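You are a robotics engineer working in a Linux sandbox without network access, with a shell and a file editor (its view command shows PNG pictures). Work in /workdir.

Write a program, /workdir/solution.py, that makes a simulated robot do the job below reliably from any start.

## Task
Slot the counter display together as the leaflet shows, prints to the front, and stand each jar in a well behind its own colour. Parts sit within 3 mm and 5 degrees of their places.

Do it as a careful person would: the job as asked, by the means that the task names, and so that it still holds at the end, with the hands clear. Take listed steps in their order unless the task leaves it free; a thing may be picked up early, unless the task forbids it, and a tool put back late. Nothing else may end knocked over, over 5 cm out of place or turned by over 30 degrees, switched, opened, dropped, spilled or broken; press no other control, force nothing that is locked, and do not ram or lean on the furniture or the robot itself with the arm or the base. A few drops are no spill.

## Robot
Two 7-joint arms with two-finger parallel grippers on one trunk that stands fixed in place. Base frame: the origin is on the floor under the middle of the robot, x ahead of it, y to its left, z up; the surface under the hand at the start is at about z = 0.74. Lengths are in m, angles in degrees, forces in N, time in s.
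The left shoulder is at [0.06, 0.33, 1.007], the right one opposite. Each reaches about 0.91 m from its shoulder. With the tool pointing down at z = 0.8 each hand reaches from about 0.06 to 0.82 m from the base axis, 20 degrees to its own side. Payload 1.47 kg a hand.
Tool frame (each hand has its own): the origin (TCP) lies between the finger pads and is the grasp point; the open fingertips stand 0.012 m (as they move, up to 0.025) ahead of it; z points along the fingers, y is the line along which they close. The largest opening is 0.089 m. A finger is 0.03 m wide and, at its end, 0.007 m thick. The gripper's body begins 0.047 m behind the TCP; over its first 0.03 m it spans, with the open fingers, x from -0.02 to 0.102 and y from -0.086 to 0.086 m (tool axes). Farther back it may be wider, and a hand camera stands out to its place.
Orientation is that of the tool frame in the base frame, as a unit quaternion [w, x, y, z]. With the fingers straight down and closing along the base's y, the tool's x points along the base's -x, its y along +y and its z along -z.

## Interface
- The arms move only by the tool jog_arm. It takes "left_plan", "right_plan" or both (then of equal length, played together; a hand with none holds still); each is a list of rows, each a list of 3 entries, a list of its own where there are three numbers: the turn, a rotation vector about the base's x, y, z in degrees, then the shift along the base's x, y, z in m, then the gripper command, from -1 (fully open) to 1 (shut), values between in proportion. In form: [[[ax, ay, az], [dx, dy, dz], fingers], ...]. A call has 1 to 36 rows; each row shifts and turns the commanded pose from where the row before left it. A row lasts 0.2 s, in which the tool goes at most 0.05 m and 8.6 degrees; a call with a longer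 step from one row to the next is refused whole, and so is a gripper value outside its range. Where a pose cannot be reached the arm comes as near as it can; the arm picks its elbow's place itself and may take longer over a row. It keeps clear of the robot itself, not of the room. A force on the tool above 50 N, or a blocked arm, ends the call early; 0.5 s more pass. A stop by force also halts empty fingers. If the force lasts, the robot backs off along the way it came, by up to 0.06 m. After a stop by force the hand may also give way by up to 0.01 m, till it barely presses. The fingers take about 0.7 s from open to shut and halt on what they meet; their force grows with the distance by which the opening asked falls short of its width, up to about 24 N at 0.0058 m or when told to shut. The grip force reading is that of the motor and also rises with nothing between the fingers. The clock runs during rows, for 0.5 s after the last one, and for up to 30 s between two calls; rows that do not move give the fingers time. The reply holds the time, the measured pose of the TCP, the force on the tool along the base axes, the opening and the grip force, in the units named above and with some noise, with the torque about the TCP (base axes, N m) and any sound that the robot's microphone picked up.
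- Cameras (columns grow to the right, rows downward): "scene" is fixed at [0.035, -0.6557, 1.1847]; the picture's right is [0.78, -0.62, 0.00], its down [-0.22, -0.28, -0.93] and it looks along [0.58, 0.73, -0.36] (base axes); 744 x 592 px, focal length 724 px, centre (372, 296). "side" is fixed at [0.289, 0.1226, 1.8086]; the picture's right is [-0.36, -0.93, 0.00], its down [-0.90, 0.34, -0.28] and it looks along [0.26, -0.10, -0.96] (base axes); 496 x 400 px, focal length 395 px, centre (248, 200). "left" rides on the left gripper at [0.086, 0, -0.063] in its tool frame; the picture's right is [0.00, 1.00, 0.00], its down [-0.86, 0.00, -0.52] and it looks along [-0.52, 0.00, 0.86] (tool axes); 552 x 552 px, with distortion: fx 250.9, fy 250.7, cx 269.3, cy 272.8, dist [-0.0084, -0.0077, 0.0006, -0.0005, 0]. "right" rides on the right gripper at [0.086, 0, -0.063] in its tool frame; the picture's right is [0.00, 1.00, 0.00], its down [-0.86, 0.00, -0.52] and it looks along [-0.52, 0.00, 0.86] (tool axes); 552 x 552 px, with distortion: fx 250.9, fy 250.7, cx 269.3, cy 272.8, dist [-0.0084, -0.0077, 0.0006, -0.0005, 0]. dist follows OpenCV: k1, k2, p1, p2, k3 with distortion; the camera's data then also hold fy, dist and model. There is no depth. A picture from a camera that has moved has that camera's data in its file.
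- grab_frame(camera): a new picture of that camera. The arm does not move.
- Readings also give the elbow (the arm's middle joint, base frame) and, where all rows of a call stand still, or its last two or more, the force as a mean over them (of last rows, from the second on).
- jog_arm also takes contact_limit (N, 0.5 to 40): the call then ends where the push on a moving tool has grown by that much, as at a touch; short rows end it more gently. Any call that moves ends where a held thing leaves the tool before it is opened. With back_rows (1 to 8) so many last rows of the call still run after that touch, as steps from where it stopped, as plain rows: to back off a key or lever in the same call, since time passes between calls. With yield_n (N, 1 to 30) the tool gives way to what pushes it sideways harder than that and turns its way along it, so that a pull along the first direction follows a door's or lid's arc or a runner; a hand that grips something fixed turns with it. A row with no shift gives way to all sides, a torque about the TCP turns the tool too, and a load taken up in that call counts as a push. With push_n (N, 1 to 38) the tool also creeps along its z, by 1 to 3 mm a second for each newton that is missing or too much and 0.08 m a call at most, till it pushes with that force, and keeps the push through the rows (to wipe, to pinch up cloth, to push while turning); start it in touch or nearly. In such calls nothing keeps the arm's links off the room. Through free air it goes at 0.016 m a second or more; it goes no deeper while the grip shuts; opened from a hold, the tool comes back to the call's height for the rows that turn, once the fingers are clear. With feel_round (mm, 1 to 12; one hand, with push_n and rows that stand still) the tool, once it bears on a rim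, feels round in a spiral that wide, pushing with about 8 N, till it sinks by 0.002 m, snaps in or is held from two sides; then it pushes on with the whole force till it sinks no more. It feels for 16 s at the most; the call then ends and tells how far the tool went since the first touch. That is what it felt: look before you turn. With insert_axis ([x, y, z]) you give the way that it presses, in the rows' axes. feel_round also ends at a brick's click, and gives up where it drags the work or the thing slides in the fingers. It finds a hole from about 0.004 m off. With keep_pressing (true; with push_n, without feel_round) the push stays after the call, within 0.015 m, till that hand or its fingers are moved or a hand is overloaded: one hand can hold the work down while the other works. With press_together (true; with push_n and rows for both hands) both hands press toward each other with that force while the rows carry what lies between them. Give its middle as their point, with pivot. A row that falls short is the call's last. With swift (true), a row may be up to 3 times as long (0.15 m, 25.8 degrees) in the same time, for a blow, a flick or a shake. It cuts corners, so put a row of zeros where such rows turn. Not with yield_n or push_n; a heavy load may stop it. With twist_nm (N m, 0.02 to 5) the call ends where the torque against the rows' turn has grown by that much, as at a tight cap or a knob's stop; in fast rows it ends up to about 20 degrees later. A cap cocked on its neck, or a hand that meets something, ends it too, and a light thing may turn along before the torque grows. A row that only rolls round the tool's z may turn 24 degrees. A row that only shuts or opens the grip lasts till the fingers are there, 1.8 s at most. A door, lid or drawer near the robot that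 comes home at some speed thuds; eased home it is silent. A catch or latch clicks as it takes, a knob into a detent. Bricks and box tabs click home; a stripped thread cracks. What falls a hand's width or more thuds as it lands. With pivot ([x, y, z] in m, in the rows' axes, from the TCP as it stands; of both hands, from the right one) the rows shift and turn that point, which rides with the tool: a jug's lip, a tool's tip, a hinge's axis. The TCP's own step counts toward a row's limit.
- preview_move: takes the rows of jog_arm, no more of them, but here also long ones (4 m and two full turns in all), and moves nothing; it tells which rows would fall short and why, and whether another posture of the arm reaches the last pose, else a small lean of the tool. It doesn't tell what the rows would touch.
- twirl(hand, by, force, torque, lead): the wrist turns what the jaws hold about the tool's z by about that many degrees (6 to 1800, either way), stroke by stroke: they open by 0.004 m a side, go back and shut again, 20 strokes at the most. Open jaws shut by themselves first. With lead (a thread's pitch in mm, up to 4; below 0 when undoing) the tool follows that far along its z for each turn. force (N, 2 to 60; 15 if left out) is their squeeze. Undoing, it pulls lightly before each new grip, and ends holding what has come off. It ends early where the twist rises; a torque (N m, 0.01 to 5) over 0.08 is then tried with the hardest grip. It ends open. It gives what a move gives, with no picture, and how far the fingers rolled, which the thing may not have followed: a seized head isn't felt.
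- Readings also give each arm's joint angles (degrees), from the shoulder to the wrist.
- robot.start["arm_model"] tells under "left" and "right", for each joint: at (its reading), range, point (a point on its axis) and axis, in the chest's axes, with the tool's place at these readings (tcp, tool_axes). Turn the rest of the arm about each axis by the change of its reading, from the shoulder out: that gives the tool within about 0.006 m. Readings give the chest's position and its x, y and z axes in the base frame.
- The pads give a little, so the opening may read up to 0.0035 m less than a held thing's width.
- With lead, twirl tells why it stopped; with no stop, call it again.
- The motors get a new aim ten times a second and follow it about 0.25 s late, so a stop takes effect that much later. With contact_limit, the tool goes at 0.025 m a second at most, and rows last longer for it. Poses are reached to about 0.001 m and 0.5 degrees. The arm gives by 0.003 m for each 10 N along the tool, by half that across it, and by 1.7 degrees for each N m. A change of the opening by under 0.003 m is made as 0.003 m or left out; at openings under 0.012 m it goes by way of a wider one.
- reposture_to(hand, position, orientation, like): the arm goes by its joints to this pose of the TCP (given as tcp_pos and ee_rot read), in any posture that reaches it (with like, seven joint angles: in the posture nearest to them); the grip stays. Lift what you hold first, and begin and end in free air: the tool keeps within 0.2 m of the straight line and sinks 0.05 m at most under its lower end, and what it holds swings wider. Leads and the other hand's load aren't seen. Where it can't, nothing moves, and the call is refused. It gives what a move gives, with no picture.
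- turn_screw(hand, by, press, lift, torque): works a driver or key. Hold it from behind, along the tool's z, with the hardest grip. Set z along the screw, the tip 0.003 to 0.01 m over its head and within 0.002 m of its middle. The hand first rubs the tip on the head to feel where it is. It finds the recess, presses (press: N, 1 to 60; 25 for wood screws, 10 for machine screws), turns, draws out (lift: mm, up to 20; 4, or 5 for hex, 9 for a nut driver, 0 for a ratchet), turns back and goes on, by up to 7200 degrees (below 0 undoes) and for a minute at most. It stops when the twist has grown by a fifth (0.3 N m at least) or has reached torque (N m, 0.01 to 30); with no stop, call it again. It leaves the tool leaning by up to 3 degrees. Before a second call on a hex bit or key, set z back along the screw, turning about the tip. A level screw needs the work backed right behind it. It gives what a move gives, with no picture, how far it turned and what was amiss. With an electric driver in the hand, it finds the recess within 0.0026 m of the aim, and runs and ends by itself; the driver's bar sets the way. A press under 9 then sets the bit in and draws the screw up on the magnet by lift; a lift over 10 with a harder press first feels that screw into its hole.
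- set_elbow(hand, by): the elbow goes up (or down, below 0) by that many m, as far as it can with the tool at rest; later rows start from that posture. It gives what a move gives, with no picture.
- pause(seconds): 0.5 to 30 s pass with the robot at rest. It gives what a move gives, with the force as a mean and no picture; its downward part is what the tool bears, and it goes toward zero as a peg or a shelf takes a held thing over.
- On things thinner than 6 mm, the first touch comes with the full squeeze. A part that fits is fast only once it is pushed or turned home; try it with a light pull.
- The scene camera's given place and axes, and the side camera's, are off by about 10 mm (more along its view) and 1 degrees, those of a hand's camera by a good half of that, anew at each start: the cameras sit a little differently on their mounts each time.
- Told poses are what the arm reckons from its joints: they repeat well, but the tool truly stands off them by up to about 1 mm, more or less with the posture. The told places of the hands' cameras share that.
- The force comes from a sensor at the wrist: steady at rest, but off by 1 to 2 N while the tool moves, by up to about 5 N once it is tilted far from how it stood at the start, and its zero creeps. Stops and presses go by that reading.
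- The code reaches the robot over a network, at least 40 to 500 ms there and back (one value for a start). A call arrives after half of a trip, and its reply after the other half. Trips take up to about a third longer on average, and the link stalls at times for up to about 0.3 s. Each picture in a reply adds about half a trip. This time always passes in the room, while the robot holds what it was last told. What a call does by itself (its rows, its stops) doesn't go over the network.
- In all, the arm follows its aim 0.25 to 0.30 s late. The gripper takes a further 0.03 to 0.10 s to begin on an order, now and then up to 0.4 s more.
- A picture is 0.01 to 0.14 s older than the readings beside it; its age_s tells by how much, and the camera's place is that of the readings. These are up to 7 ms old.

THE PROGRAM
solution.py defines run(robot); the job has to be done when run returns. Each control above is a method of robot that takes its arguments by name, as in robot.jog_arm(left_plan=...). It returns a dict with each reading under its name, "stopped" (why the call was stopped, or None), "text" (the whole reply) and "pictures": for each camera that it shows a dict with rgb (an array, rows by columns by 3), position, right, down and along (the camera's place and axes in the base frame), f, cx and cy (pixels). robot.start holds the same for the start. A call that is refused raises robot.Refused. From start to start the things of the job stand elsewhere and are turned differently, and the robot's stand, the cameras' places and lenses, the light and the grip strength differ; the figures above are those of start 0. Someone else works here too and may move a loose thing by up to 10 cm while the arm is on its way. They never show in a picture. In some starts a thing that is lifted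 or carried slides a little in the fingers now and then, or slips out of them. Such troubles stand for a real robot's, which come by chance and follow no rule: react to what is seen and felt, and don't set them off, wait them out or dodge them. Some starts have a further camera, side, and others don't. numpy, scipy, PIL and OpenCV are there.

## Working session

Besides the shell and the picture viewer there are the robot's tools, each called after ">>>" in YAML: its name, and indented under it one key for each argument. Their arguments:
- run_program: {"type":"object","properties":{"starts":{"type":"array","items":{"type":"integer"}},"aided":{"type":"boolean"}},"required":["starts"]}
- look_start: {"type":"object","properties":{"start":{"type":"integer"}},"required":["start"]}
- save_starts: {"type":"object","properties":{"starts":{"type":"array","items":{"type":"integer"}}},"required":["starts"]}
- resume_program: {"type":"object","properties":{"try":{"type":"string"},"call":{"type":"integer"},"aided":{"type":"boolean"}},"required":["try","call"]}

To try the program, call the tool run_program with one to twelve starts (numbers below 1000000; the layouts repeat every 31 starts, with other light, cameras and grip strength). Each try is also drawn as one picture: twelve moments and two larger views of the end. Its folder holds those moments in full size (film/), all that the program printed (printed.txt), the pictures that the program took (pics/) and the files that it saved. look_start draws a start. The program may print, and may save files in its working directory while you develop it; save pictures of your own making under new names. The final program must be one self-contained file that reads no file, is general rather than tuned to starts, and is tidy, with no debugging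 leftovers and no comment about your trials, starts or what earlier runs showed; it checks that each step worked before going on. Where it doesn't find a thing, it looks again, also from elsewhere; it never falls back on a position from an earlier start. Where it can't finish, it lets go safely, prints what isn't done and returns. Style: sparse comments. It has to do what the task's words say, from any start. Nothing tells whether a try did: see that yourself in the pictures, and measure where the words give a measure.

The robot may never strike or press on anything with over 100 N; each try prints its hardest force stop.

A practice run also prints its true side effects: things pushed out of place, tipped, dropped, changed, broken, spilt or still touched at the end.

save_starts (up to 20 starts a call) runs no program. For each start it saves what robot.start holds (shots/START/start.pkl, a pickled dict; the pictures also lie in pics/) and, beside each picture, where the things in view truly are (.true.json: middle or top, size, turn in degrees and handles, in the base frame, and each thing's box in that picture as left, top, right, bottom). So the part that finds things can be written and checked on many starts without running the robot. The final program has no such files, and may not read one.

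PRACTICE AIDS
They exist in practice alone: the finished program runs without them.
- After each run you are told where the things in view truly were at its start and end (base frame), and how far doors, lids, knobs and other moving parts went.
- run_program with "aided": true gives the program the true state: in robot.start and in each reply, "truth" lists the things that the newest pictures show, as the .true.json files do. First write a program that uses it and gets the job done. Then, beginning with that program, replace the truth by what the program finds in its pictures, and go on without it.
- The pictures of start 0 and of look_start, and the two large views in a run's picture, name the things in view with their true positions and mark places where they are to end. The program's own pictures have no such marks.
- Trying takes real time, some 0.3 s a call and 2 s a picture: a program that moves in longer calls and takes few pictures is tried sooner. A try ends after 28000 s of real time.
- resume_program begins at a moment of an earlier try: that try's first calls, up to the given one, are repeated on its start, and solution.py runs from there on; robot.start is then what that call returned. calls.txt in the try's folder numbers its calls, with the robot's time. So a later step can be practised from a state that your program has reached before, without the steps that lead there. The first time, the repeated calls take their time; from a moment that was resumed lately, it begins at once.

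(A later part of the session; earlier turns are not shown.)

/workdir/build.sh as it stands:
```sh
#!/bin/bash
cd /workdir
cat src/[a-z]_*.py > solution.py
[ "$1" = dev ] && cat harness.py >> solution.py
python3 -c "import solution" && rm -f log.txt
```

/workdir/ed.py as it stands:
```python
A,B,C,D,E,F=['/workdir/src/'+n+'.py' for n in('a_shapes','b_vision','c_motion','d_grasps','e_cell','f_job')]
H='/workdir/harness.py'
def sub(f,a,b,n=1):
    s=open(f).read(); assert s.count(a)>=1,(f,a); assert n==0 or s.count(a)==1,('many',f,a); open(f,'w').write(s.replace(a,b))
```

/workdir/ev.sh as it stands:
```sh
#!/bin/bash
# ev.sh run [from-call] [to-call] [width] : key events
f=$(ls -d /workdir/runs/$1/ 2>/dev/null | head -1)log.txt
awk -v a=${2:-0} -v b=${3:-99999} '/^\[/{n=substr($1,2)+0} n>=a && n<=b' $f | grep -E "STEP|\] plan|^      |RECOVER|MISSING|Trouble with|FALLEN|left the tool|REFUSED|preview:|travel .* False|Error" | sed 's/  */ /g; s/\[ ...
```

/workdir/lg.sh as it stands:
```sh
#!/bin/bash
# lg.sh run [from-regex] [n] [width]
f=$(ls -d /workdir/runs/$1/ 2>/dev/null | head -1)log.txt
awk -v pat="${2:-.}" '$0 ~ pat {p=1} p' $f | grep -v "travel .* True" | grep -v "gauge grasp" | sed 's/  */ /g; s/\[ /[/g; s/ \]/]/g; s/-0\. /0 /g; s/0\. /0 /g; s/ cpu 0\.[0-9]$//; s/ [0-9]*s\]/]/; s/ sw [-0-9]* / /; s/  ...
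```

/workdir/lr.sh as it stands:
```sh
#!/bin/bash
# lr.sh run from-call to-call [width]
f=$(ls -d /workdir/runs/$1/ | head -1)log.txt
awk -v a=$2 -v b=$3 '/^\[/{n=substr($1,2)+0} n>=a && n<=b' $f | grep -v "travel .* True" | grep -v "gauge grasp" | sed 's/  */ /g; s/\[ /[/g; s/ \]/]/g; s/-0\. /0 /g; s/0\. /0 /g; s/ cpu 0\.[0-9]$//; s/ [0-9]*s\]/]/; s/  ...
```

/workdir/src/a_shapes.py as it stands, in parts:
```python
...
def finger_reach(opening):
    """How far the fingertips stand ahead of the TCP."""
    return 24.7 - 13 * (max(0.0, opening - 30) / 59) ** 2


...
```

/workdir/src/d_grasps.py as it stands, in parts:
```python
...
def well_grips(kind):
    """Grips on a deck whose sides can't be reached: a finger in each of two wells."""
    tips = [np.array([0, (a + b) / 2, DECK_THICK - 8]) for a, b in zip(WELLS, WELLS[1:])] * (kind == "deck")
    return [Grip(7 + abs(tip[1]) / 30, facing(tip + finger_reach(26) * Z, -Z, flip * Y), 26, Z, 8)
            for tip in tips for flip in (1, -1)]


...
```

>>> run_program:
  starts: [7,5,17,12]
  aided: true

```text
start 7: the program ran to its end; ended at 447 s after 238 calls; force stops 0; side effects: none; picture: runs/024_start7/film.png
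truly, at the start (base frame, m): stepped side board middle [0.673, -0.157, 0.816], turned -90.0 degrees; stepped side board middle [0.673, -0.205, 0.816], turned -90.0 degrees; jar deck middle [0.517, 0.3, 0.756], turned -90.0 degrees; jar deck middle [0.497, 0.006, 0.756], turned 90.0 degrees; low front board middle [0.585, 0.3, 0.771], turned -90.0 degrees; riser board middle [0.696, 0.3, 0.793], turned -90.0 degrees; tall back board middle [0.752, 0.3, 0.831], turned -90.0 degrees; header sign middle [0.64, 0.3, 0.794], turned -90.0 degrees; pine bath salts jar middle [0.73, -0.27, 0.777], turned -104.0 degrees; lemon bath salts jar middle [0.59, -0.35, 0.777], turned -77.0 degrees; rose bath salts jar middle [0.52, -0.19, 0.777], turned -100.0 degrees; lake bath salts jar middle [0.73, -0.35, 0.777], turned -73.0 degrees; pine bath salts jar middle [0.59, -0.27, 0.777], turned -96.0 degrees; lemon bath salts jar middle [0.647, -0.352, 0.777], turned -78.0 degrees; rose bath salts jar middle [0.66, -0.27, 0.777], turned -92.0 degrees; lake bath salts jar middle [0.52, -0.31, 0.777], turned -115.0 degrees
truly, at the end (base frame, m): stepped side board middle [0.67, 0.125, 0.822], turned -90.0 degrees; stepped side board middle [0.671, -0.095, 0.822], turned -90.0 degrees; jar deck middle [0.706, 0.016, 0.851], turned -90.0 degrees; jar deck middle [0.632, 0.015, 0.806], turned 90.0 degrees; low front board middle [0.585, 0.3, 0.771], turned -90.0 degrees; riser board middle [0.696, 0.3, 0.793], turned -90.0 degrees; tall back board middle [0.738, 0.015, 0.851], turned -90.0 degrees; header sign middle [0.64, 0.3, 0.794], turned -90.0 degrees; pine bath salts jar middle [0.73, -0.27, 0.777], turned -104.0 degrees; lemon bath salts jar middle [0.59, -0.35, 0.777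], turned -77.0 degrees; rose bath salts jar middle [0.52, -0.19, 0.777], turned -100.0 degrees; lake bath salts jar middle [0.73, -0.35, 0.777], turned -73.0 degrees; pine bath salts jar middle [0.59, -0.27, 0.777], turned -96.0 degrees; lemon bath salts jar middle [0.647, -0.352, 0.777], turned -78.0 degrees; rose bath salts jar middle [0.66, -0.27, 0.777], turned -92.0 degrees; lake bath salts jar middle [0.52, -0.31, 0.777], turned -115.0 degrees
done 5 real 432

start 5: the program ran to its end; ended at 451 s after 231 calls; force stops 0; side effects: none; picture: runs/024_start5/film.png
truly, at the start (base frame, m): stepped side board middle [0.723, -0.107, 0.816], turned -90.0 degrees; stepped side board middle [0.723, -0.155, 0.816], turned -90.0 degrees; jar deck middle [0.541, 0.383, 0.756], turned 97.0 degrees; jar deck middle [0.567, 0.065, 0.756], turned -90.0 degrees; low front board middle [0.635, 0.35, 0.771], turned -90.0 degrees; riser board middle [0.746, 0.35, 0.793], turned -90.0 degrees; tall back board middle [0.802, 0.35, 0.831], turned -90.0 degrees; header sign middle [0.69, 0.35, 0.794], turned -90.0 degrees; pine bath salts jar middle [0.773, -0.227, 0.777], turned -149.0 degrees; lemon bath salts jar middle [0.64, -0.3, 0.777], turned -77.0 degrees; rose bath salts jar middle [0.57, -0.14, 0.777], turned -100.0 degrees; lake bath salts jar middle [0.772, -0.305, 0.777], turned 175.0 degrees; pine bath salts jar middle [0.64, -0.22, 0.777], turned -96.0 degrees; lemon bath salts jar middle [0.71, -0.3, 0.777], turned -69.0 degrees; rose bath salts jar middle [0.71, -0.22, 0.777], turned -92.0 degrees; lake bath salts jar middle [0.57, -0.26, 0.777], turned -115.0 degrees
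truly, at the end (base frame, m): stepped side board middle [0.721, 0.175, 0.822], turned -90.0 degrees; stepped side board middle [0.721, -0.045, 0.822], turned -90.0 degrees; jar deck middle [0.755, 0.065, 0.851], turned 90.0 degrees; jar deck middle [0.682, 0.066, 0.806], turned -90.0 degrees; low front board middle [0.635, 0.35, 0.771], turned -90.0 degrees; riser board middle [0.746, 0.35, 0.793], turned -90.0 degrees; tall back board middle [0.789, 0.065, 0.851], turned -90.0 degrees; header sign middle [0.69, 0.35, 0.794], turned -90.0 degrees; pine bath salts jar middle [0.773, -0.227, 0.777], turned -149.0 degrees; lemon bath salts jar middle [0.64, -0.3, 0.777], turned -77.0 degrees; rose bath salts jar middle [0.57, -0.14, 0.777], turned -100.0 degrees; lake bath salts jar middle [0.772, -0.305, 0.777], turned 175.0 degrees; pine bath salts jar middle [0.64, -0.22, 0.777], turned -96.0 degrees; lemon bath salts jar middle [0.71, -0.3, 0.777], turned -69.0 degrees; rose bath salts jar middle [0.71, -0.22, 0.777], turned -92.0 degrees; lake bath salts jar middle [0.57, -0.26, 0.777], turned -115.0 degrees
done 5 real 501

start 17: the program ran to its end; ended at 458 s after 233 calls; force stops 0; side effects: none; picture: runs/024_start17/film.png
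truly, at the start (base frame, m): stepped side board middle [0.723, -0.207, 0.816], turned -90.0 degrees; stepped side board middle [0.723, -0.255, 0.816], turned -90.0 degrees; jar deck middle [0.567, 0.25, 0.756], turned -90.0 degrees; jar deck middle [0.567, -0.035, 0.756], turned -90.0 degrees; low front board middle [0.635, 0.25, 0.771], turned -90.0 degrees; riser board middle [0.746, 0.25, 0.793], turned -90.0 degrees; tall back board middle [0.802, 0.25, 0.831], turned -90.0 degrees; header sign middle [0.69, 0.25, 0.794], turned -90.0 degrees; pine bath salts jar middle [0.78, -0.32, 0.777], turned -104.0 degrees; lemon bath salts jar middle [0.64, -0.4, 0.777], turned -77.0 degrees; rose bath salts jar middle [0.57, -0.24, 0.777], turned -100.0 degrees; lake bath salts jar middle [0.78, -0.4, 0.777], turned -73.0 degrees; pine bath salts jar middle [0.63, -0.334, 0.777], turned -23.0 degrees; lemon bath salts jar middle [0.71, -0.4, 0.777], turned -69.0 degrees; rose bath salts jar middle [0.71, -0.32, 0.777], turned -92.0 degrees; lake bath salts jar middle [0.57, -0.36, 0.777], turned -115.0 degrees
truly, at the end (base frame, m): stepped side board middle [0.72, 0.075, 0.822], turned -90.0 degrees; stepped side board middle [0.721, -0.145, 0.822], turned -90.0 degrees; jar deck middle [0.755, -0.034, 0.851], turned -90.0 degrees; jar deck middle [0.682, -0.035, 0.806], turned -90.0 degrees; low front board middle [0.635, 0.25, 0.771], turned -90.0 degrees; riser board middle [0.746, 0.25, 0.793], turned -90.0 degrees; tall back board middle [0.788, -0.035, 0.851], turned -90.0 degrees; header sign middle [0.69, 0.25, 0.794], turned -90.0 degrees; pine bath salts jar middle [0.78, -0.32, 0.777], turned -104.0 degrees; lemon bath salts jar middle [0.64,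 -0.4, 0.777], turned -77.0 degrees; rose bath salts jar middle [0.57, -0.24, 0.777], turned -100.0 degrees; lake bath salts jar middle [0.78, -0.4, 0.777], turned -73.0 degrees; pine bath salts jar middle [0.63, -0.334, 0.777], turned -23.0 degrees; lemon bath salts jar middle [0.71, -0.4, 0.777], turned -69.0 degrees; rose bath salts jar middle [0.71, -0.32, 0.777], turned -92.0 degrees; lake bath salts jar middle [0.57, -0.36, 0.777], turned -115.0 degrees
done 5 real 486

start 12: the program ran to its end; ended at 470 s after 239 calls; force stops 0; side effects: none; picture: runs/024_start12/film.png
truly, at the start (base frame, m): stepped side board middle [0.623, -0.157, 0.816], turned -90.0 degrees; stepped side board middle [0.623, -0.205, 0.816], turned -90.0 degrees; jar deck middle [0.467, 0.3, 0.756], turned -90.0 degrees; jar deck middle [0.467, 0.015, 0.756], turned -90.0 degrees; low front board middle [0.535, 0.3, 0.771], turned -90.0 degrees; riser board middle [0.646, 0.3, 0.793], turned -90.0 degrees; tall back board middle [0.702, 0.3, 0.831], turned -90.0 degrees; header sign middle [0.59, 0.3, 0.794], turned -90.0 degrees; pine bath salts jar middle [0.668, -0.285, 0.777], turned -61.0 degrees; lemon bath salts jar middle [0.54, -0.35, 0.777], turned -77.0 degrees; rose bath salts jar middle [0.47, -0.19, 0.777], turned -100.0 degrees; lake bath salts jar middle [0.68, -0.35, 0.777], turned -73.0 degrees; pine bath salts jar middle [0.54, -0.27, 0.777], turned -96.0 degrees; lemon bath salts jar middle [0.61, -0.35, 0.777], turned -69.0 degrees; rose bath salts jar middle [0.61, -0.27, 0.777], turned -92.0 degrees; lake bath salts jar middle [0.47, -0.31, 0.777], turned -115.0 degrees
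truly, at the end (base frame, m): stepped side board middle [0.621, 0.125, 0.822], turned -90.0 degrees; stepped side board middle [0.621, -0.095, 0.822], turned -90.0 degrees; jar deck middle [0.656, 0.015, 0.851], turned -90.0 degrees; jar deck middle [0.583, 0.016, 0.806], turned -90.0 degrees; low front board middle [0.535, 0.3, 0.771], turned -90.0 degrees; riser board middle [0.646, 0.3, 0.793], turned -90.0 degrees; tall back board middle [0.689, 0.015, 0.851], turned -90.0 degrees; header sign middle [0.59, 0.3, 0.794], turned -90.0 degrees; pine bath salts jar middle [0.668, -0.285, 0.777], turned -61.0 degrees; lemon bath salts jar middle [0.54, -0.35, 0.777], turned -77.0 degrees; rose bath salts jar middle [0.47, -0.19, 0.777], turned -100.0 degrees; lake bath salts jar middle [0.68, -0.35, 0.777], turned -73.0 degrees; pine bath salts jar middle [0.54, -0.27, 0.777], turned -96.0 degrees; lemon bath salts jar middle [0.61, -0.35, 0.777], turned -69.0 degrees; rose bath salts jar middle [0.61, -0.27, 0.777], turned -92.0 degrees; lake bath salts jar middle [0.47, -0.31, 0.777], turned -115.0 degrees
done 5 real 447
```

```bash
cd /workdir && for s in 7 5 17 12; do echo == $s; ./ev.sh 024_start$s 0 999 150 | grep -v "STEP" | tail -n +5| grep -v "plan thing"; grep -c "force on the tool changed" runs/024_start$s/log.txt; done; ./lg.sh 024_start7 "w2[0-9]\.|misfit" 40 130
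```

```text
== 7
 left c9.7 w26 tip [0 0 7.] z [0 0 -1.] y [0 1. -0.] take w48 [0 0 0.] put h0.0 [0 0 0.]
 left c13.2 w26 tip [0 -52. 7.] z [0 0 -1.] y [0 1. -0.] take w48 [0 0 180.] put h0.0 [0 0 180.]
 left c7.8 w5 tip [0 -42. 131.5] z [0 -0.7 -0.7] y [-1. 0 0.] take w36 [0 0 0.] put h0.0 [0 0 0.]
0
== 5
 left c9.7 w26 tip [0 0 7.] z [0 0 -1.] y [0 -1. 0.] take w48 [0 0 0.] put h0.0 [0 0 0.]
 left c21.9 w26 tip [0 52. 7.] z [0 0 -1.] y [0 -1. 0.] take w48 [0 0 0.] put h0.0 [0 -5.5 0.]
 left c14.2 w24 tip [0 113. 155.9] z [0.4 0 -0.9] y [0 -1. -0.] take w46 [0 0 0.] put h0.0 [0 0 0.]
1
== 17
 right c9.8 w26 tip [0 0 7.] z [0 0 -1.] y [0 1. -0.] take w48 [0 0 0.] put h0.0 [0 0 0.]
 right c34.1 w26 tip [0 -52. 7.] z [0 0 -1.] y [0 1. -0.] take w48 [0 -3.5 0.] put h0.9 [0 -7. 0.]
 left c15.7 w24 tip [0 113. 155.9] z [0.4 0 -0.9] y [0 -1. -0.] take w46 [0 0 0.] put h0.0 [0 0 0.]
0
== 12
 left c9.7 w26 tip [0 0 7.] z [0 0 -1.] y [0 -1. 0.] take w48 [0 0 0.] put h0.0 [0 0 0.]
 left c10.5 w26 tip [0 0 7.] z [0 0 -1.] y [0 -1. 0.] take w48 [0 0 0.] put h0.0 [0 0 0.]
 left c2.2 w5 tip [0 0 123.5] z [0 -0.5 -0.9] y [-1. 0 0.] take w36 [0 0 0.] put h0.0 [0 0 0.]
0
[88] misfit 2.6 282.1 -5.1 [2.6 -282. -5.5 -0.1 -0.1 -0.1] at [672.2 -156.9 750.1 -0.1 0 -0.1]
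[88] misfit 2.6 330.1 -5.1 [2.6 -330 -5.6 -0.1 -0.1 -0.1] at [672.2 -204.9 750.2 -0.2 0 -0.1]
[88] plan thing [672.2 -156.9 750.1 -0.1 0 -0.1]
 right c4.0 w5 tip [15. 0 67.] z [0.4 0 -0.9] y [0 1. 0.] take w36 [0 0 0.] put h0.0 [0 0 0.] cpu 1.3
[90] jog r n15 [677.4 -156.7 891.5] F [0 0.4 -0.5] w12.8 J7 -146 
[91] jog r n2 [677.2 -156.6 890.5] F [0.3 0.5 -0.7] w35.6 J7 -146 
[92] fit [92] side 0.62/73 [-0.1 0.4 0 0.1 0 0.]
[92] fit [92] rose 0.96/95
[93] jog r n15 c6 [678.1 -156.2 839.4] F [0 0.3 -0.5] w35.6 J7 -143 
[94] fit [94] side 0.51/67 [0.1 -0.4 -0.3 -1.4 0 0.2]
[95] jog r n2 [678. -156.3 839.3] F [0.2 0.3 -0.5] w5.2 J7 -142 
[96] jog r n7 c15 [677.8 -156.6 871.5] F [0.1 0.3 -1.2] w4.8 J7 -145 
[98] jog r n20 [676. 124.3 893.5] F [0.1 0.5 -1.1] w4.8 J7 -127 
[99] rep l n0 [370.6 409.5 1089.8] F [0.3 -0.1 0.2] w13.2 J7 68 
[101] jog l n13 [689. 276.1 955.9] F [-0.7 -0.7 0.1] w13.2 J7 68 
[101] post eye [19.3 256.3 183.9]
[103] fit [102, 103] side 0.53/207 [0 0.1 -0.4 0 0 0.1]
[103] fit [102, 103] side 0.53/207 [-0.8 0 0 0 0.9 0.1]
[104] jog r n1 c5 [675. 124.7 893.2] F [0.1 0.5 -0.8] w4.8 J7 -127 
[105] jog r n12 c5 [675.6 124.8 865.9] F [0 0.2 -0.8] w4.8 J7 -126 
[107] fit [106, 107] side 0.65/223 [0.4 0.2 -0.3 0.1 -0.3 -0.1]
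[107] fit [106, 107] side 0.65/223 [0.4 0.2 -0.3 0.1 -0.3 -0.]
[108] jog r n18 c5 [675.6 125.5 845.6] F [0.3 0.5 -0.7] w4.8 J7 -126 
[110] fit [109, 110] side 0.59/194 [-0.4 -0.3 0.4 -0.1 0.1 -0.]
[110] fit [109, 110] side 0.59/194 [-0.4 0 0.4 0 0.1 -0.]
[110] misfit 0.1 0.3 0.3 [0.1 0 0.3 -0.1 0 -0.1] at [669.7 125.1 755.7 -0.2 0.2 -0.1]
[111] jog r n2 [675.4 125.2 844.4] F [-0.1 0.3 -0.6] w12.8 J7 -126 
[112] jog r n9 c8 [674.9 125.2 889.1] F [-0.1 0.7 -0.3] w12.8 J7 -127 
[112] misfit 0.1 0.3 0.3 [0.1 0 0.3 -0.1 0 -0.1] at [669.7 125.1 755.7 -0.2 0.2 -0.1]
[114] fit [113, 114] side 0.55/203 [0.1 0.2 -0.2 0.2 0 0.1]
[114] fit [113, 114] side 0.55/203 [0.1 0.3 0.2 0.1 0 0.]
[114] misfit 0.2 0.3 0.2 [0.2 0.3 0.1 0.1 0 -0.] at [669.8 125.3 755.5 0 0.1 0.]
[114] STEP 1 right side board real 254
[114] misfit 2.6 110.3 -5.3 [2.6 -110.2 -5.6 -0.1 -0.1 -0.1] at [672.2 -204.9 750.2 -0.2 0 -0.1]
[114] plan thing [672.2 -204.9 750.2 -0.2 0 -0.1]
 right c1.7 w5 tip [15. 0 59.] z [0 0 -1.] y [0 -1. -0.] take w36 [0 0 0.] put h0.0 [0 0 0.]
[116] jog l n13 [369.9 410.1 1089.3] F [-0.5 0.2 0.1] w13.2 J7 68 
[118] jog r n22 [369.4 -409.2 1089.8] F [0.5 0.2 -0.4] w12.8 J7 -122 
[119] rep r n0 [370.4 -409.8 1090.] F [0.4 0.3 -0.2] w12.8 J7 11 
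[121] jog r n15 [685.9 -205.1 887.1] F [0.3 0.2 -0.5] w12.8 J7 16 awk: warning: escape sequence `\.' treated as plain `.'
```

```bash
cd /workdir && for s in 7 5 17 12; do grep -A6 "w47\.\|w48\." runs/024_start$s/log.txt | grep -o " w2[0-9]\.[0-9]" | tr '\n' ' '; echo; done; echo '{}' > cfg.json; ./build.sh dev
```

```text
 w27.2  w26.8  w26.8  w26.8  w26.8  w26.8 
 w26.9  w26.9  w26.9  w26.9  w26.9  w26.9 
 w26.9  w26.9  w26.9  w27.1  w27.1  w27.1 
 w26.9  w26.9  w26.9  w26.9  w26.9  w26.9 
```

```bash
cd /workdir && python3 - <<'EOF'
from ed import *
sub(D,"finger_reach(26) * Z, -Z, flip * Y), 26, Z, 8)","finger_reach(27) * Z, -Z, flip * Y), 27, Z, 8)")
EOF
./build.sh dev
```

```text
(no output)
```

>>> run_program:
  starts: [120,121,122,123,124,125,126,127]
  aided: true

```text
start 120: the program ran to its end; ended at 1089 s after 578 calls; force stops 0; side effects: none; picture: runs/025_start120/film.png
truly, at the start (base frame, m): stepped side board middle [0.573, -0.207, 0.816], turned -90.0 degrees; stepped side board middle [0.573, -0.255, 0.816], turned -90.0 degrees; jar deck middle [0.417, 0.25, 0.756], turned -90.0 degrees; jar deck middle [0.417, -0.035, 0.756], turned -90.0 degrees; low front board middle [0.485, 0.25, 0.771], turned -90.0 degrees; riser board middle [0.596, 0.25, 0.793], turned -90.0 degrees; tall back board middle [0.652, 0.25, 0.831], turned -90.0 degrees; header sign middle [0.54, 0.25, 0.794], turned -90.0 degrees; pine bath salts jar middle [0.612, -0.333, 0.777], turned -6.0 degrees; lemon bath salts jar middle [0.49, -0.4, 0.777], turned -77.0 degrees; rose bath salts jar middle [0.42, -0.24, 0.777], turned -100.0 degrees; lake bath salts jar middle [0.63, -0.4, 0.777], turned -73.0 degrees; pine bath salts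 jar middle [0.483, -0.326, 0.777], turned 171.0 degrees; lemon bath salts jar middle [0.56, -0.4, 0.777], turned -69.0 degrees; rose bath salts jar middle [0.56, -0.32, 0.777], turned -92.0 degrees; lake bath salts jar middle [0.42, -0.36, 0.777], turned -115.0 degrees
truly, at the end (base frame, m): stepped side board middle [0.571, 0.075, 0.822], turned -90.0 degrees; stepped side board middle [0.57, -0.145, 0.822], turned -90.0 degrees; jar deck middle [0.606, -0.035, 0.851], turned -90.0 degrees; jar deck middle [0.532, -0.035, 0.806], turned -90.0 degrees; low front board middle [0.5, -0.035, 0.791], turned -90.0 degrees; riser board middle [0.573, -0.035, 0.813], turned -90.0 degrees; tall back board middle [0.638, -0.035, 0.851], turned -90.0 degrees; header sign middle [0.638, -0.036, 0.951], turned -90.0 degrees; pine bath salts jar middle [0.533, 0.044, 0.831], turned 17.0 degrees; lemon bath salts jar middle [0.531, -0.009, 0.831], turned -144.0 degrees; rose bath salts jar middle [0.606, -0.061, 0.876], turned -18.0 degrees; lake bath salts jar middle [0.606, -0.113, 0.876], turned -37.0 degrees; pine bath salts jar middle [0.606, 0.043, 0.876], turned -123.0 degrees; lemon bath salts jar middle [0.605, -0.009, 0.876], turned -122.0 degrees; rose bath salts jar middle [0.533, -0.061, 0.831], turned -79.0 degrees; lake bath salts jar middle [0.532, -0.113, 0.831], turned -140.0 degrees
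done 16 real 1166

start 121: the program ran to its end; ended at 1238 s after 681 calls; force stops 0; side effects: none; picture: runs/025_start121/film.png
truly, at the start (base frame, m): stepped side board middle [0.673, -0.057, 0.816], turned -90.0 degrees; stepped side board middle [0.673, -0.105, 0.816], turned -90.0 degrees; jar deck middle [0.497, 0.454, 0.756], turned -98.0 degrees; jar deck middle [0.517, 0.115, 0.756], turned -90.0 degrees; low front board middle [0.585, 0.4, 0.771], turned -90.0 degrees; riser board middle [0.696, 0.4, 0.793], turned -90.0 degrees; tall back board middle [0.752, 0.4, 0.831], turned -90.0 degrees; header sign middle [0.64, 0.4, 0.794], turned -90.0 degrees; pine bath salts jar middle [0.714, -0.18, 0.777], turned 19.0 degrees; lemon bath salts jar middle [0.59, -0.25, 0.777], turned -77.0 degrees; rose bath salts jar middle [0.52, -0.09, 0.777], turned -100.0 degrees; lake bath salts jar middle [0.73, -0.25, 0.777], turned -73.0 degrees; pine bath salts jar middle [0.59, -0.17, 0.777], turned -96.0 degrees; lemon bath salts jar middle [0.66, -0.25, 0.777], turned -69.0 degrees; rose bath salts jar middle [0.66, -0.17, 0.777], turned -92.0 degrees; lake bath salts jar middle [0.52, -0.21, 0.777], turned -115.0 degrees
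truly, at the end (base frame, m): stepped side board middle [0.669, 0.226, 0.822], turned -90.0 degrees; stepped side board middle [0.671, 0.006, 0.822], turned -90.0 degrees; jar deck middle [0.706, 0.115, 0.851], turned -89.0 degrees; jar deck middle [0.632, 0.115, 0.806], turned -90.0 degrees; low front board middle [0.599, 0.115, 0.791], turned -90.0 degrees; riser board middle [0.672, 0.115, 0.814], turned -90.0 degrees; tall back board middle [0.738, 0.116, 0.851], turned -90.0 degrees; header sign middle [0.738, 0.116, 0.951], turned -90.0 degrees; pine bath salts jar middle [0.631, 0.193, 0.831], turned 106.0 degrees; lemon bath salts jar middle [0.706, 0.141, 0.876], turned 5.0 degrees; rose bath salts jar middle [0.706, 0.089, 0.876], turned -90.0 degrees; lake bath salts jar middle [0.706, 0.038, 0.876], turned -27.0 degrees; pine bath salts jar middle [0.706, 0.194, 0.876], turned -96.0 degrees; lemon bath salts jar middle [0.632, 0.141, 0.831], turned 19.0 degrees; rose bath salts jar middle [0.633, 0.09, 0.831], turned -54.0 degrees; lake bath salts jar middle [0.633, 0.038, 0.831], turned -116.0 degrees
R541:trhwsoiw; relay2; done 16 real 1317

start 122: the program ran to its end; ended at 1184 s after 593 calls; force stops 0; side effects: none; picture: runs/025_start122/film.png
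truly, at the start (base frame, m): stepped side board middle [0.673, -0.207, 0.816], turned -90.0 degrees; stepped side board middle [0.673, -0.255, 0.816], turned -90.0 degrees; jar deck middle [0.537, 0.307, 0.756], turned 91.0 degrees; jar deck middle [0.517, -0.035, 0.756], turned -90.0 degrees; low front board middle [0.585, 0.25, 0.771], turned -90.0 degrees; riser board middle [0.696, 0.25, 0.793], turned -90.0 degrees; tall back board middle [0.752, 0.25, 0.831], turned -90.0 degrees; header sign middle [0.64, 0.25, 0.794], turned -90.0 degrees; pine bath salts jar middle [0.73, -0.32, 0.777], turned -104.0 degrees; lemon bath salts jar middle [0.59, -0.4, 0.777], turned -77.0 degrees; rose bath salts jar middle [0.52, -0.24, 0.777], turned -100.0 degrees; lake bath salts jar middle [0.747, -0.417, 0.777], turned 155.0 degrees; pine bath salts jar middle [0.608, -0.338, 0.777], turned 95.0 degrees; lemon bath salts jar middle [0.66, -0.4, 0.777], turned -69.0 degrees; rose bath salts jar middle [0.66, -0.32, 0.777], turned -92.0 degrees; lake bath salts jar middle [0.52, -0.36, 0.777], turned -115.0 degrees
truly, at the end (base frame, m): stepped side board middle [0.671, 0.075, 0.822], turned -90.0 degrees; stepped side board middle [0.671, -0.145, 0.822], turned -90.0 degrees; jar deck middle [0.707, -0.035, 0.851], turned 90.0 degrees; jar deck middle [0.632, -0.035, 0.806], turned -90.0 degrees; low front board middle [0.6, -0.035, 0.791], turned -90.0 degrees; riser board middle [0.672, -0.035, 0.813], turned -90.0 degrees; tall back board middle [0.739, -0.035, 0.851], turned -90.0 degrees; header sign middle [0.739, -0.035, 0.951], turned -90.0 degrees; pine bath salts jar middle [0.708, 0.043, 0.876], turned -65.0 degrees; lemon bath salts jar middle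 [0.631, -0.01, 0.831], turned -127.0 degrees; rose bath salts jar middle [0.706, -0.061, 0.876], turned -34.0 degrees; lake bath salts jar middle [0.706, -0.113, 0.876], turned 163.0 degrees; pine bath salts jar middle [0.631, 0.043, 0.831], turned 42.0 degrees; lemon bath salts jar middle [0.706, -0.009, 0.876], turned -106.0 degrees; rose bath salts jar middle [0.633, -0.061, 0.831], turned -78.0 degrees; lake bath salts jar middle [0.632, -0.113, 0.831], turned -140.0 degrees
done 16 real 1231

start 123: the program ran to its end; ended at 1073 s after 619 calls; force stops 0; side effects: none; picture: runs/025_start123/film.png
truly, at the start (base frame, m): stepped side board middle [0.573, -0.157, 0.816], turned -90.0 degrees; stepped side board middle [0.573, -0.205, 0.816], turned -90.0 degrees; jar deck middle [0.417, 0.3, 0.756], turned -90.0 degrees; jar deck middle [0.417, 0.015, 0.756], turned -90.0 degrees; low front board middle [0.485, 0.3, 0.771], turned -90.0 degrees; riser board middle [0.596, 0.3, 0.793], turned -90.0 degrees; tall back board middle [0.652, 0.3, 0.831], turned -90.0 degrees; header sign middle [0.54, 0.3, 0.794], turned -90.0 degrees; pine bath salts jar middle [0.62, -0.251, 0.777], turned -68.0 degrees; lemon bath salts jar middle [0.49, -0.35, 0.777], turned -77.0 degrees; rose bath salts jar middle [0.42, -0.19, 0.777], turned -100.0 degrees; lake bath salts jar middle [0.626, -0.334, 0.777], turned 84.0 degrees; pine bath salts jar middle [0.49, -0.27, 0.777], turned -96.0 degrees; lemon bath salts jar middle [0.56, -0.35, 0.777], turned -69.0 degrees; rose bath salts jar middle [0.56, -0.27, 0.777], turned -92.0 degrees; lake bath salts jar middle [0.42, -0.31, 0.777], turned -115.0 degrees
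truly, at the end (base frame, m): stepped side board middle [0.571, 0.125, 0.822], turned -90.0 degrees; stepped side board middle [0.57, -0.095, 0.822], turned -90.0 degrees; jar deck middle [0.606, 0.015, 0.851], turned -90.0 degrees; jar deck middle [0.532, 0.015, 0.806], turned -90.0 degrees; low front board middle [0.499, 0.015, 0.791], turned -90.0 degrees; riser board middle [0.572, 0.015, 0.813], turned -90.0 degrees; tall back board middle [0.639, 0.015, 0.851], turned -90.0 degrees; header sign middle [0.639, 0.015, 0.951], turned -90.0 degrees; pine bath salts jar middle [0.533, 0.093, 0.831], turned -45.0 degrees; lemon bath salts jar middle [0.531, 0.041, 0.831], turned -47.0 degrees; rose bath salts jar middle [0.606, -0.011, 0.876], turned -100.0 degrees; lake bath salts jar middle [0.532, -0.063, 0.831], turned 144.0 degrees; pine bath salts jar middle [0.606, 0.094, 0.876], turned -25.0 degrees; lemon bath salts jar middle [0.606, 0.041, 0.876], turned 24.0 degrees; rose bath salts jar middle [0.533, -0.011, 0.831], turned -79.0 degrees; lake bath salts jar middle [0.605, -0.063, 0.876], turned -92.0 degrees
R495:idnl; done 16 real 1181

start 124: the program ran to its end; ended at 1093 s after 623 calls; force stops 0; side effects: none; picture: runs/025_start124/film.png
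truly, at the start (base frame, m): stepped side board middle [0.623, -0.107, 0.816], turned -90.0 degrees; stepped side board middle [0.623, -0.155, 0.816], turned -90.0 degrees; jar deck middle [0.467, 0.35, 0.756], turned -90.0 degrees; jar deck middle [0.467, 0.065, 0.756], turned -90.0 degrees; low front board middle [0.535, 0.35, 0.771], turned -90.0 degrees; riser board middle [0.646, 0.35, 0.793], turned -90.0 degrees; tall back board middle [0.702, 0.35, 0.831], turned -90.0 degrees; header sign middle [0.59, 0.35, 0.794], turned -90.0 degrees; pine bath salts jar middle [0.69, -0.229, 0.777], turned -142.0 degrees; lemon bath salts jar middle [0.54, -0.3, 0.777], turned -77.0 degrees; rose bath salts jar middle [0.47, -0.14, 0.777], turned -100.0 degrees; lake bath salts jar middle [0.68, -0.3, 0.777], turned -73.0 degrees; pine bath salts jar middle [0.554, -0.235, 0.777], turned -119.0 degrees; lemon bath salts jar middle [0.61, -0.3, 0.777], turned -69.0 degrees; rose bath salts jar middle [0.61, -0.22, 0.777], turned -92.0 degrees; lake bath salts jar middle [0.47, -0.26, 0.777], turned -115.0 degrees
truly, at the end (base frame, m): stepped side board middle [0.62, 0.175, 0.822], turned -90.0 degrees; stepped side board middle [0.621, -0.045, 0.822], turned -90.0 degrees; jar deck middle [0.655, 0.065, 0.851], turned -90.0 degrees; jar deck middle [0.582, 0.065, 0.806], turned -90.0 degrees; low front board middle [0.549, 0.065, 0.791], turned -90.0 degrees; riser board middle [0.622, 0.065, 0.813], turned -90.0 degrees; tall back board middle [0.689, 0.065, 0.851], turned -90.0 degrees; header sign middle [0.688, 0.065, 0.951], turned -90.0 degrees; pine bath salts jar middle [0.654, 0.144, 0.876], turned -97.0 degrees; lemon bath salts jar middle [0.582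, 0.092, 0.831], turned -63.0 degrees; rose bath salts jar middle [0.656, 0.039, 0.876], turned -92.0 degrees; lake bath salts jar middle [0.655, -0.013, 0.876], turned -53.0 degrees; pine bath salts jar middle [0.583, 0.143, 0.831], turned -57.0 degrees; lemon bath salts jar middle [0.656, 0.091, 0.876], turned -10.0 degrees; rose bath salts jar middle [0.583, 0.04, 0.831], turned -79.0 degrees; lake bath salts jar middle [0.582, -0.012, 0.831], turned -101.0 degrees
done 16 real 1185

start 125: the program ran to its end; ended at 1390 s after 695 calls; force stops 0; side effects: none; picture: runs/025_start125/film.png
truly, at the start (base frame, m): stepped side board middle [0.623, -0.107, 0.816], turned -90.0 degrees; stepped side board middle [0.623, -0.155, 0.816], turned -90.0 degrees; jar deck middle [0.467, 0.35, 0.756], turned -90.0 degrees; jar deck middle [0.467, 0.065, 0.756], turned -90.0 degrees; low front board middle [0.535, 0.35, 0.771], turned -90.0 degrees; riser board middle [0.646, 0.35, 0.793], turned -90.0 degrees; tall back board middle [0.702, 0.35, 0.831], turned -90.0 degrees; header sign middle [0.59, 0.35, 0.794], turned -90.0 degrees; pine bath salts jar middle [0.68, -0.22, 0.777], turned -104.0 degrees; lemon bath salts jar middle [0.54, -0.3, 0.777], turned -77.0 degrees; rose bath salts jar middle [0.458, -0.166, 0.777], turned -102.0 degrees; lake bath salts jar middle [0.682, -0.315, 0.777], turned 73.0 degrees; pine bath salts jar middle [0.54, -0.22, 0.777], turned -96.0 degrees; lemon bath salts jar middle [0.61, -0.3, 0.777], turned -69.0 degrees; rose bath salts jar middle [0.61, -0.22, 0.777], turned -92.0 degrees; lake bath salts jar middle [0.47, -0.26, 0.777], turned -115.0 degrees
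truly, at the end (base frame, m): stepped side board middle [0.62, 0.175, 0.822], turned -90.0 degrees; stepped side board middle [0.621, -0.045, 0.822], turned -90.0 degrees; jar deck middle [0.656, 0.065, 0.851], turned -90.0 degrees; jar deck middle [0.581, 0.065, 0.806], turned -90.0 degrees; low front board middle [0.549, 0.065, 0.791], turned -90.0 degrees; riser board middle [0.622, 0.065, 0.813], turned -90.0 degrees; tall back board middle [0.688, 0.065, 0.851], turned -90.0 degrees; header sign middle [0.688, 0.066, 0.951], turned -90.0 degrees; pine bath salts jar middle [0.582, 0.143, 0.831], turned -67.0 degrees; lemon bath salts jar middle [0.582, 0.091, 0.831], turned -63.0 degrees; rose bath salts jar middle [0.655, 0.038, 0.876], turned -93.0 degrees; lake bath salts jar middle [0.656, -0.013, 0.876], turned 123.0 degrees; pine bath salts jar middle [0.655, 0.143, 0.876], turned -36.0 degrees; lemon bath salts jar middle [0.655, 0.09, 0.876], turned 42.0 degrees; rose bath salts jar middle [0.582, 0.04, 0.831], turned -79.0 degrees; lake bath salts jar middle [0.58, -0.013, 0.831], turned -175.0 degrees
R407:trhwsoiw; R625:trhwsoiw; done 16 real 1408

start 126: the program ran to its end; ended at 1167 s after 622 calls; force stops 0; side effects: none; picture: runs/025_start126/film.png
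truly, at the start (base frame, m): stepped side board middle [0.623, -0.007, 0.816], turned -90.0 degrees; stepped side board middle [0.623, -0.055, 0.816], turned -90.0 degrees; jar deck middle [0.467, 0.45, 0.756], turned -90.0 degrees; jar deck middle [0.467, 0.165, 0.756], turned -90.0 degrees; low front board middle [0.535, 0.45, 0.771], turned -90.0 degrees; riser board middle [0.646, 0.45, 0.793], turned -90.0 degrees; tall back board middle [0.702, 0.45, 0.831], turned -90.0 degrees; header sign middle [0.59, 0.45, 0.794], turned -90.0 degrees; pine bath salts jar middle [0.68, -0.12, 0.777], turned -104.0 degrees; lemon bath salts jar middle [0.54, -0.2, 0.777], turned -77.0 degrees; rose bath salts jar middle [0.47, -0.04, 0.777], turned -100.0 degrees; lake bath salts jar middle [0.68, -0.2, 0.777], turned -73.0 degrees; pine bath salts jar middle [0.54, -0.12, 0.777], turned -96.0 degrees; lemon bath salts jar middle [0.61, -0.2, 0.777], turned -69.0 degrees; rose bath salts jar middle [0.61, -0.12, 0.777], turned -92.0 degrees; lake bath salts jar middle [0.47, -0.16, 0.777], turned -115.0 degrees
truly, at the end (base frame, m): stepped side board middle [0.621, 0.275, 0.822], turned -90.0 degrees; stepped side board middle [0.62, 0.055, 0.822], turned -90.0 degrees; jar deck middle [0.656, 0.165, 0.851], turned -90.0 degrees; jar deck middle [0.582, 0.165, 0.806], turned -90.0 degrees; low front board middle [0.549, 0.166, 0.791], turned -90.0 degrees; riser board middle [0.622, 0.165, 0.813], turned -90.0 degrees; tall back board middle [0.688, 0.165, 0.851], turned -90.0 degrees; header sign middle [0.689, 0.165, 0.951], turned -90.0 degrees; pine bath salts jar middle [0.583, 0.243, 0.831], turned -17.0 degrees; lemon bath salts jar middle [0.656, 0.192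, 0.876], turned -63.0 degrees; rose bath salts jar middle [0.583, 0.139, 0.831], turned -99.0 degrees; lake bath salts jar middle [0.656, 0.087, 0.876], turned -28.0 degrees; pine bath salts jar middle [0.656, 0.243, 0.876], turned -89.0 degrees; lemon bath salts jar middle [0.581, 0.191, 0.831], turned -9.0 degrees; rose bath salts jar middle [0.657, 0.14, 0.876], turned -77.0 degrees; lake bath salts jar middle [0.582, 0.088, 0.831], turned -117.0 degrees
R515:trhfnwo; R515:trhfnwo; done 16 real 1237

start 127: the program ran to its end; ended at 1279 s after 652 calls; force stops 0; side effects: none; picture: runs/025_start127/film.png
truly, at the start (base frame, m): stepped side board middle [0.673, -0.107, 0.816], turned -90.0 degrees; stepped side board middle [0.673, -0.155, 0.816], turned -90.0 degrees; jar deck middle [0.517, 0.35, 0.756], turned -90.0 degrees; jar deck middle [0.517, 0.065, 0.756], turned -90.0 degrees; low front board middle [0.585, 0.35, 0.771], turned -90.0 degrees; riser board middle [0.696, 0.35, 0.793], turned -90.0 degrees; tall back board middle [0.752, 0.35, 0.831], turned -90.0 degrees; header sign middle [0.64, 0.35, 0.794], turned -90.0 degrees; pine bath salts jar middle [0.73, -0.22, 0.777], turned -104.0 degrees; lemon bath salts jar middle [0.59, -0.3, 0.777], turned -77.0 degrees; rose bath salts jar middle [0.507, -0.132, 0.777], turned 91.0 degrees; lake bath salts jar middle [0.73, -0.3, 0.777], turned -73.0 degrees; pine bath salts jar middle [0.59, -0.22, 0.777], turned -96.0 degrees; lemon bath salts jar middle [0.647, -0.306, 0.777], turned -19.0 degrees; rose bath salts jar middle [0.66, -0.22, 0.777], turned -92.0 degrees; lake bath salts jar middle [0.49, -0.26, 0.777], turned -145.0 degrees
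truly, at the end (base frame, m): stepped side board middle [0.67, 0.175, 0.822], turned -90.0 degrees; stepped side board middle [0.67, -0.045, 0.822], turned -90.0 degrees; jar deck middle [0.705, 0.065, 0.851], turned -90.0 degrees; jar deck middle [0.632, 0.065, 0.806], turned -90.0 degrees; low front board middle [0.599, 0.065, 0.791], turned -90.0 degrees; riser board middle [0.672, 0.066, 0.813], turned -90.0 degrees; tall back board middle [0.738, 0.065, 0.851], turned -90.0 degrees; header sign middle [0.737, 0.065, 0.951], turned -90.0 degrees; pine bath salts jar middle [0.705, 0.144, 0.876], turned -53.0 degrees; lemon bath salts jar middle [0.706, 0.091, 0.876], turned -14.0 degrees; rose bath salts jar middle [0.705, 0.039, 0.876], turned 98.0 degrees; lake bath salts jar middle [0.704, -0.012, 0.876], turned -30.0 degrees; pine bath salts jar middle [0.633, 0.144, 0.831], turned -44.0 degrees; lemon bath salts jar middle [0.631, 0.091, 0.831], turned -72.0 degrees; rose bath salts jar middle [0.632, 0.04, 0.831], turned -78.0 degrees; lake bath salts jar middle [0.632, -0.012, 0.831], turned -133.0 degrees
R98:tlhwsoiw; relay2; done 16 real 1332
```

```bash
cd /workdir; ./lr.sh 025_start123 487 503 210; echo; ./lr.sh 025_start126 507 521 210
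```

```text
[487] jog l n23 [370 410 1090.2] F [0 -0.6 0.7] w12.7 J7 151 
[489] jog r n18 [486.3 -364.2 854.5] F [0.2 -0.2 0.] w41.5 J7 -101 
[490] jog r n2 [486. -364.1 853.7] F [0.4 -0.2 -0.1] w57.7 J7 -101 
[491] fit [491] lemon 0.79/94 [0.3 -0.7 0.8 0 0 -0.]
[491] fit [491] lake 0.93/90
[492] jog r n12 c6 [489. -353.4 818.] F [0.1 -0.5 -0.1] w57.7 J7 -103 
[493] fit [493] lemon 0.94/94 [0.3 -0.8 0.1 0 0 0.]
[494] jog r n2 [489. -353.4 818.1] F [0.1 -0.2 0.3] w35.7 J7 -103 
[495] jog r n7 c15 [488.7 -353.1 849.4] F [0.4 -0.4 -0.3] w0.0 J7 -101 stopped in row 7 (right hand): the held thing left the tool; the commanded pose is now the measured one
[495] RECOVER Trouble('it does not lift')
[496] jog r n11 c8 [487.4 -359.8 899.2] F [0.2 -0.2 0.] w0.0 J7 -98 
[496] put_back
[498] jog r n23 [413.8 -283.9 1002.3] F [0.2 -0.1 -0.1] w0.0 J7 78 
[501] jog r n2 [361.2 -283.7 985.7] F [0.6 0.1 0.3] w0.0 J7 79 

[507] jog l n17 c5 [583. 243.4 863.] F [0 -0.1 0.2] w35.6 J7 -156 
[509] fit [508, 509] pine 0.76/139 [0.2 0.2 0.1 0 0.2 -0.]
[509] fit [508, 509] pine 0.76/139 [-0.6 -0.3 0.1 0 1.2 -0.]
[509] misfit 0.4 0.2 -0.1 [0.1 0.2 -0.2 0.2 0.3 -0.]
[510] jog l n2 [583. 243.5 862.9] F [-0.1 0.1 -0.3] w41.6 J7 -156 
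[511] jog l n8 c8 [582.7 243.4 900.9] F [-0.4 0.5 -0.2] w41.6 J7 -157 
[511] misfit 0.4 0.2 -0.1 [0 0.2 -0.2 0.2 0.3 8.]
[513] fit [512, 513] pine 0.65/185 [0.1 0.1 -0.2 0.3 0.2 0.]
[513] fit [512, 513] pine 0.65/185 [0.1 0.1 -0.2 0.3 0.2 0.]
[513] misfit 0.7 0.3 -0.2 [0.1 0.3 -0.4 0.5 0.5 8.]
[513] STEP 13 lemon jar in the lower deck real 1055
[513] misfit 28.2 390.8 -54.4 [28.6 -390.6 -54.9 0 0.4 -0.1]
[513] plan thing [610.7 -199.7 749.3 0 0.1 -0.3]
 right c7.3 w36 tip [2.1 0 44.9] z [0.3 0 -1.] y [0 1. 0.] take w58 [0 0 -45.] put h4.5 [0 0 8.] cpu 1.2
[515] jog l n11 [369.3 409.6 1091.2] F [0 0.2 0.] w12.8 J7 -152 
[515] RECOVER Trouble('the right hand finds no way out')
[515] Trouble with the lemon jar in the lower deck: the right hand finds no way out.
[515] STEP 13 lemon jar in the lower deck real 1060
[515] misfit 28.2 390.8 -54.4 [28.6 -390.6 -54.9 0 0.4 -0.1]
[515] plan thing [610.7 -199.7 749.3 0 0.1 -0.3]
 left c8.1 w36 tip [2.1 0 44.9] z [0.3 0 -1.] y [0 1. 0.] take w58 [0 0 -30.] put h4.5 [0 0 8.]
[515] RECOVER Trouble('the right hand finds no way out')
[515] Trouble with the lemon jar in the lower deck: the right hand finds no way out.
[515] STEP 13 lemon jar in the lower deck real 1061
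[515] misfit 28.2 390.8 -54.4 [28.6 -390.6 -54.9 0 0.4 -0.1]
[515] plan thing [610.7 -199.7 749.3 0 0.1 -0.3]
 right c9.8 w36 tip [2.1 0 44.9] z [0.3 0 -1.] y [0 -1. -0.] take w58 [0 0 -45.] put h4.5 [0 0 8.] cpu 2.3
[517] jog r n16 [600.9 -188.3 856.8] F [-1.5 1.1 0.1] w12.8 J7 99 
[518] jog r n1 [601. -190.2 854.7] F [-1.1 0.8 0.] w12.8 J7 99 
[519] jog r n2 [600.9 -190.3 854.8] F [-1.1 0.8 0.] w58.4 J7 99 
[520] fit [520] lemon 0.69/88 [0 0.8 1.2 0 0 0.]
[520] fit [520] lake 0.72/29
[521] jog r n12 c6 [608.2 -198.2 818.4] F [-1.4 1. -0.2] w58.4 J7 101 
```

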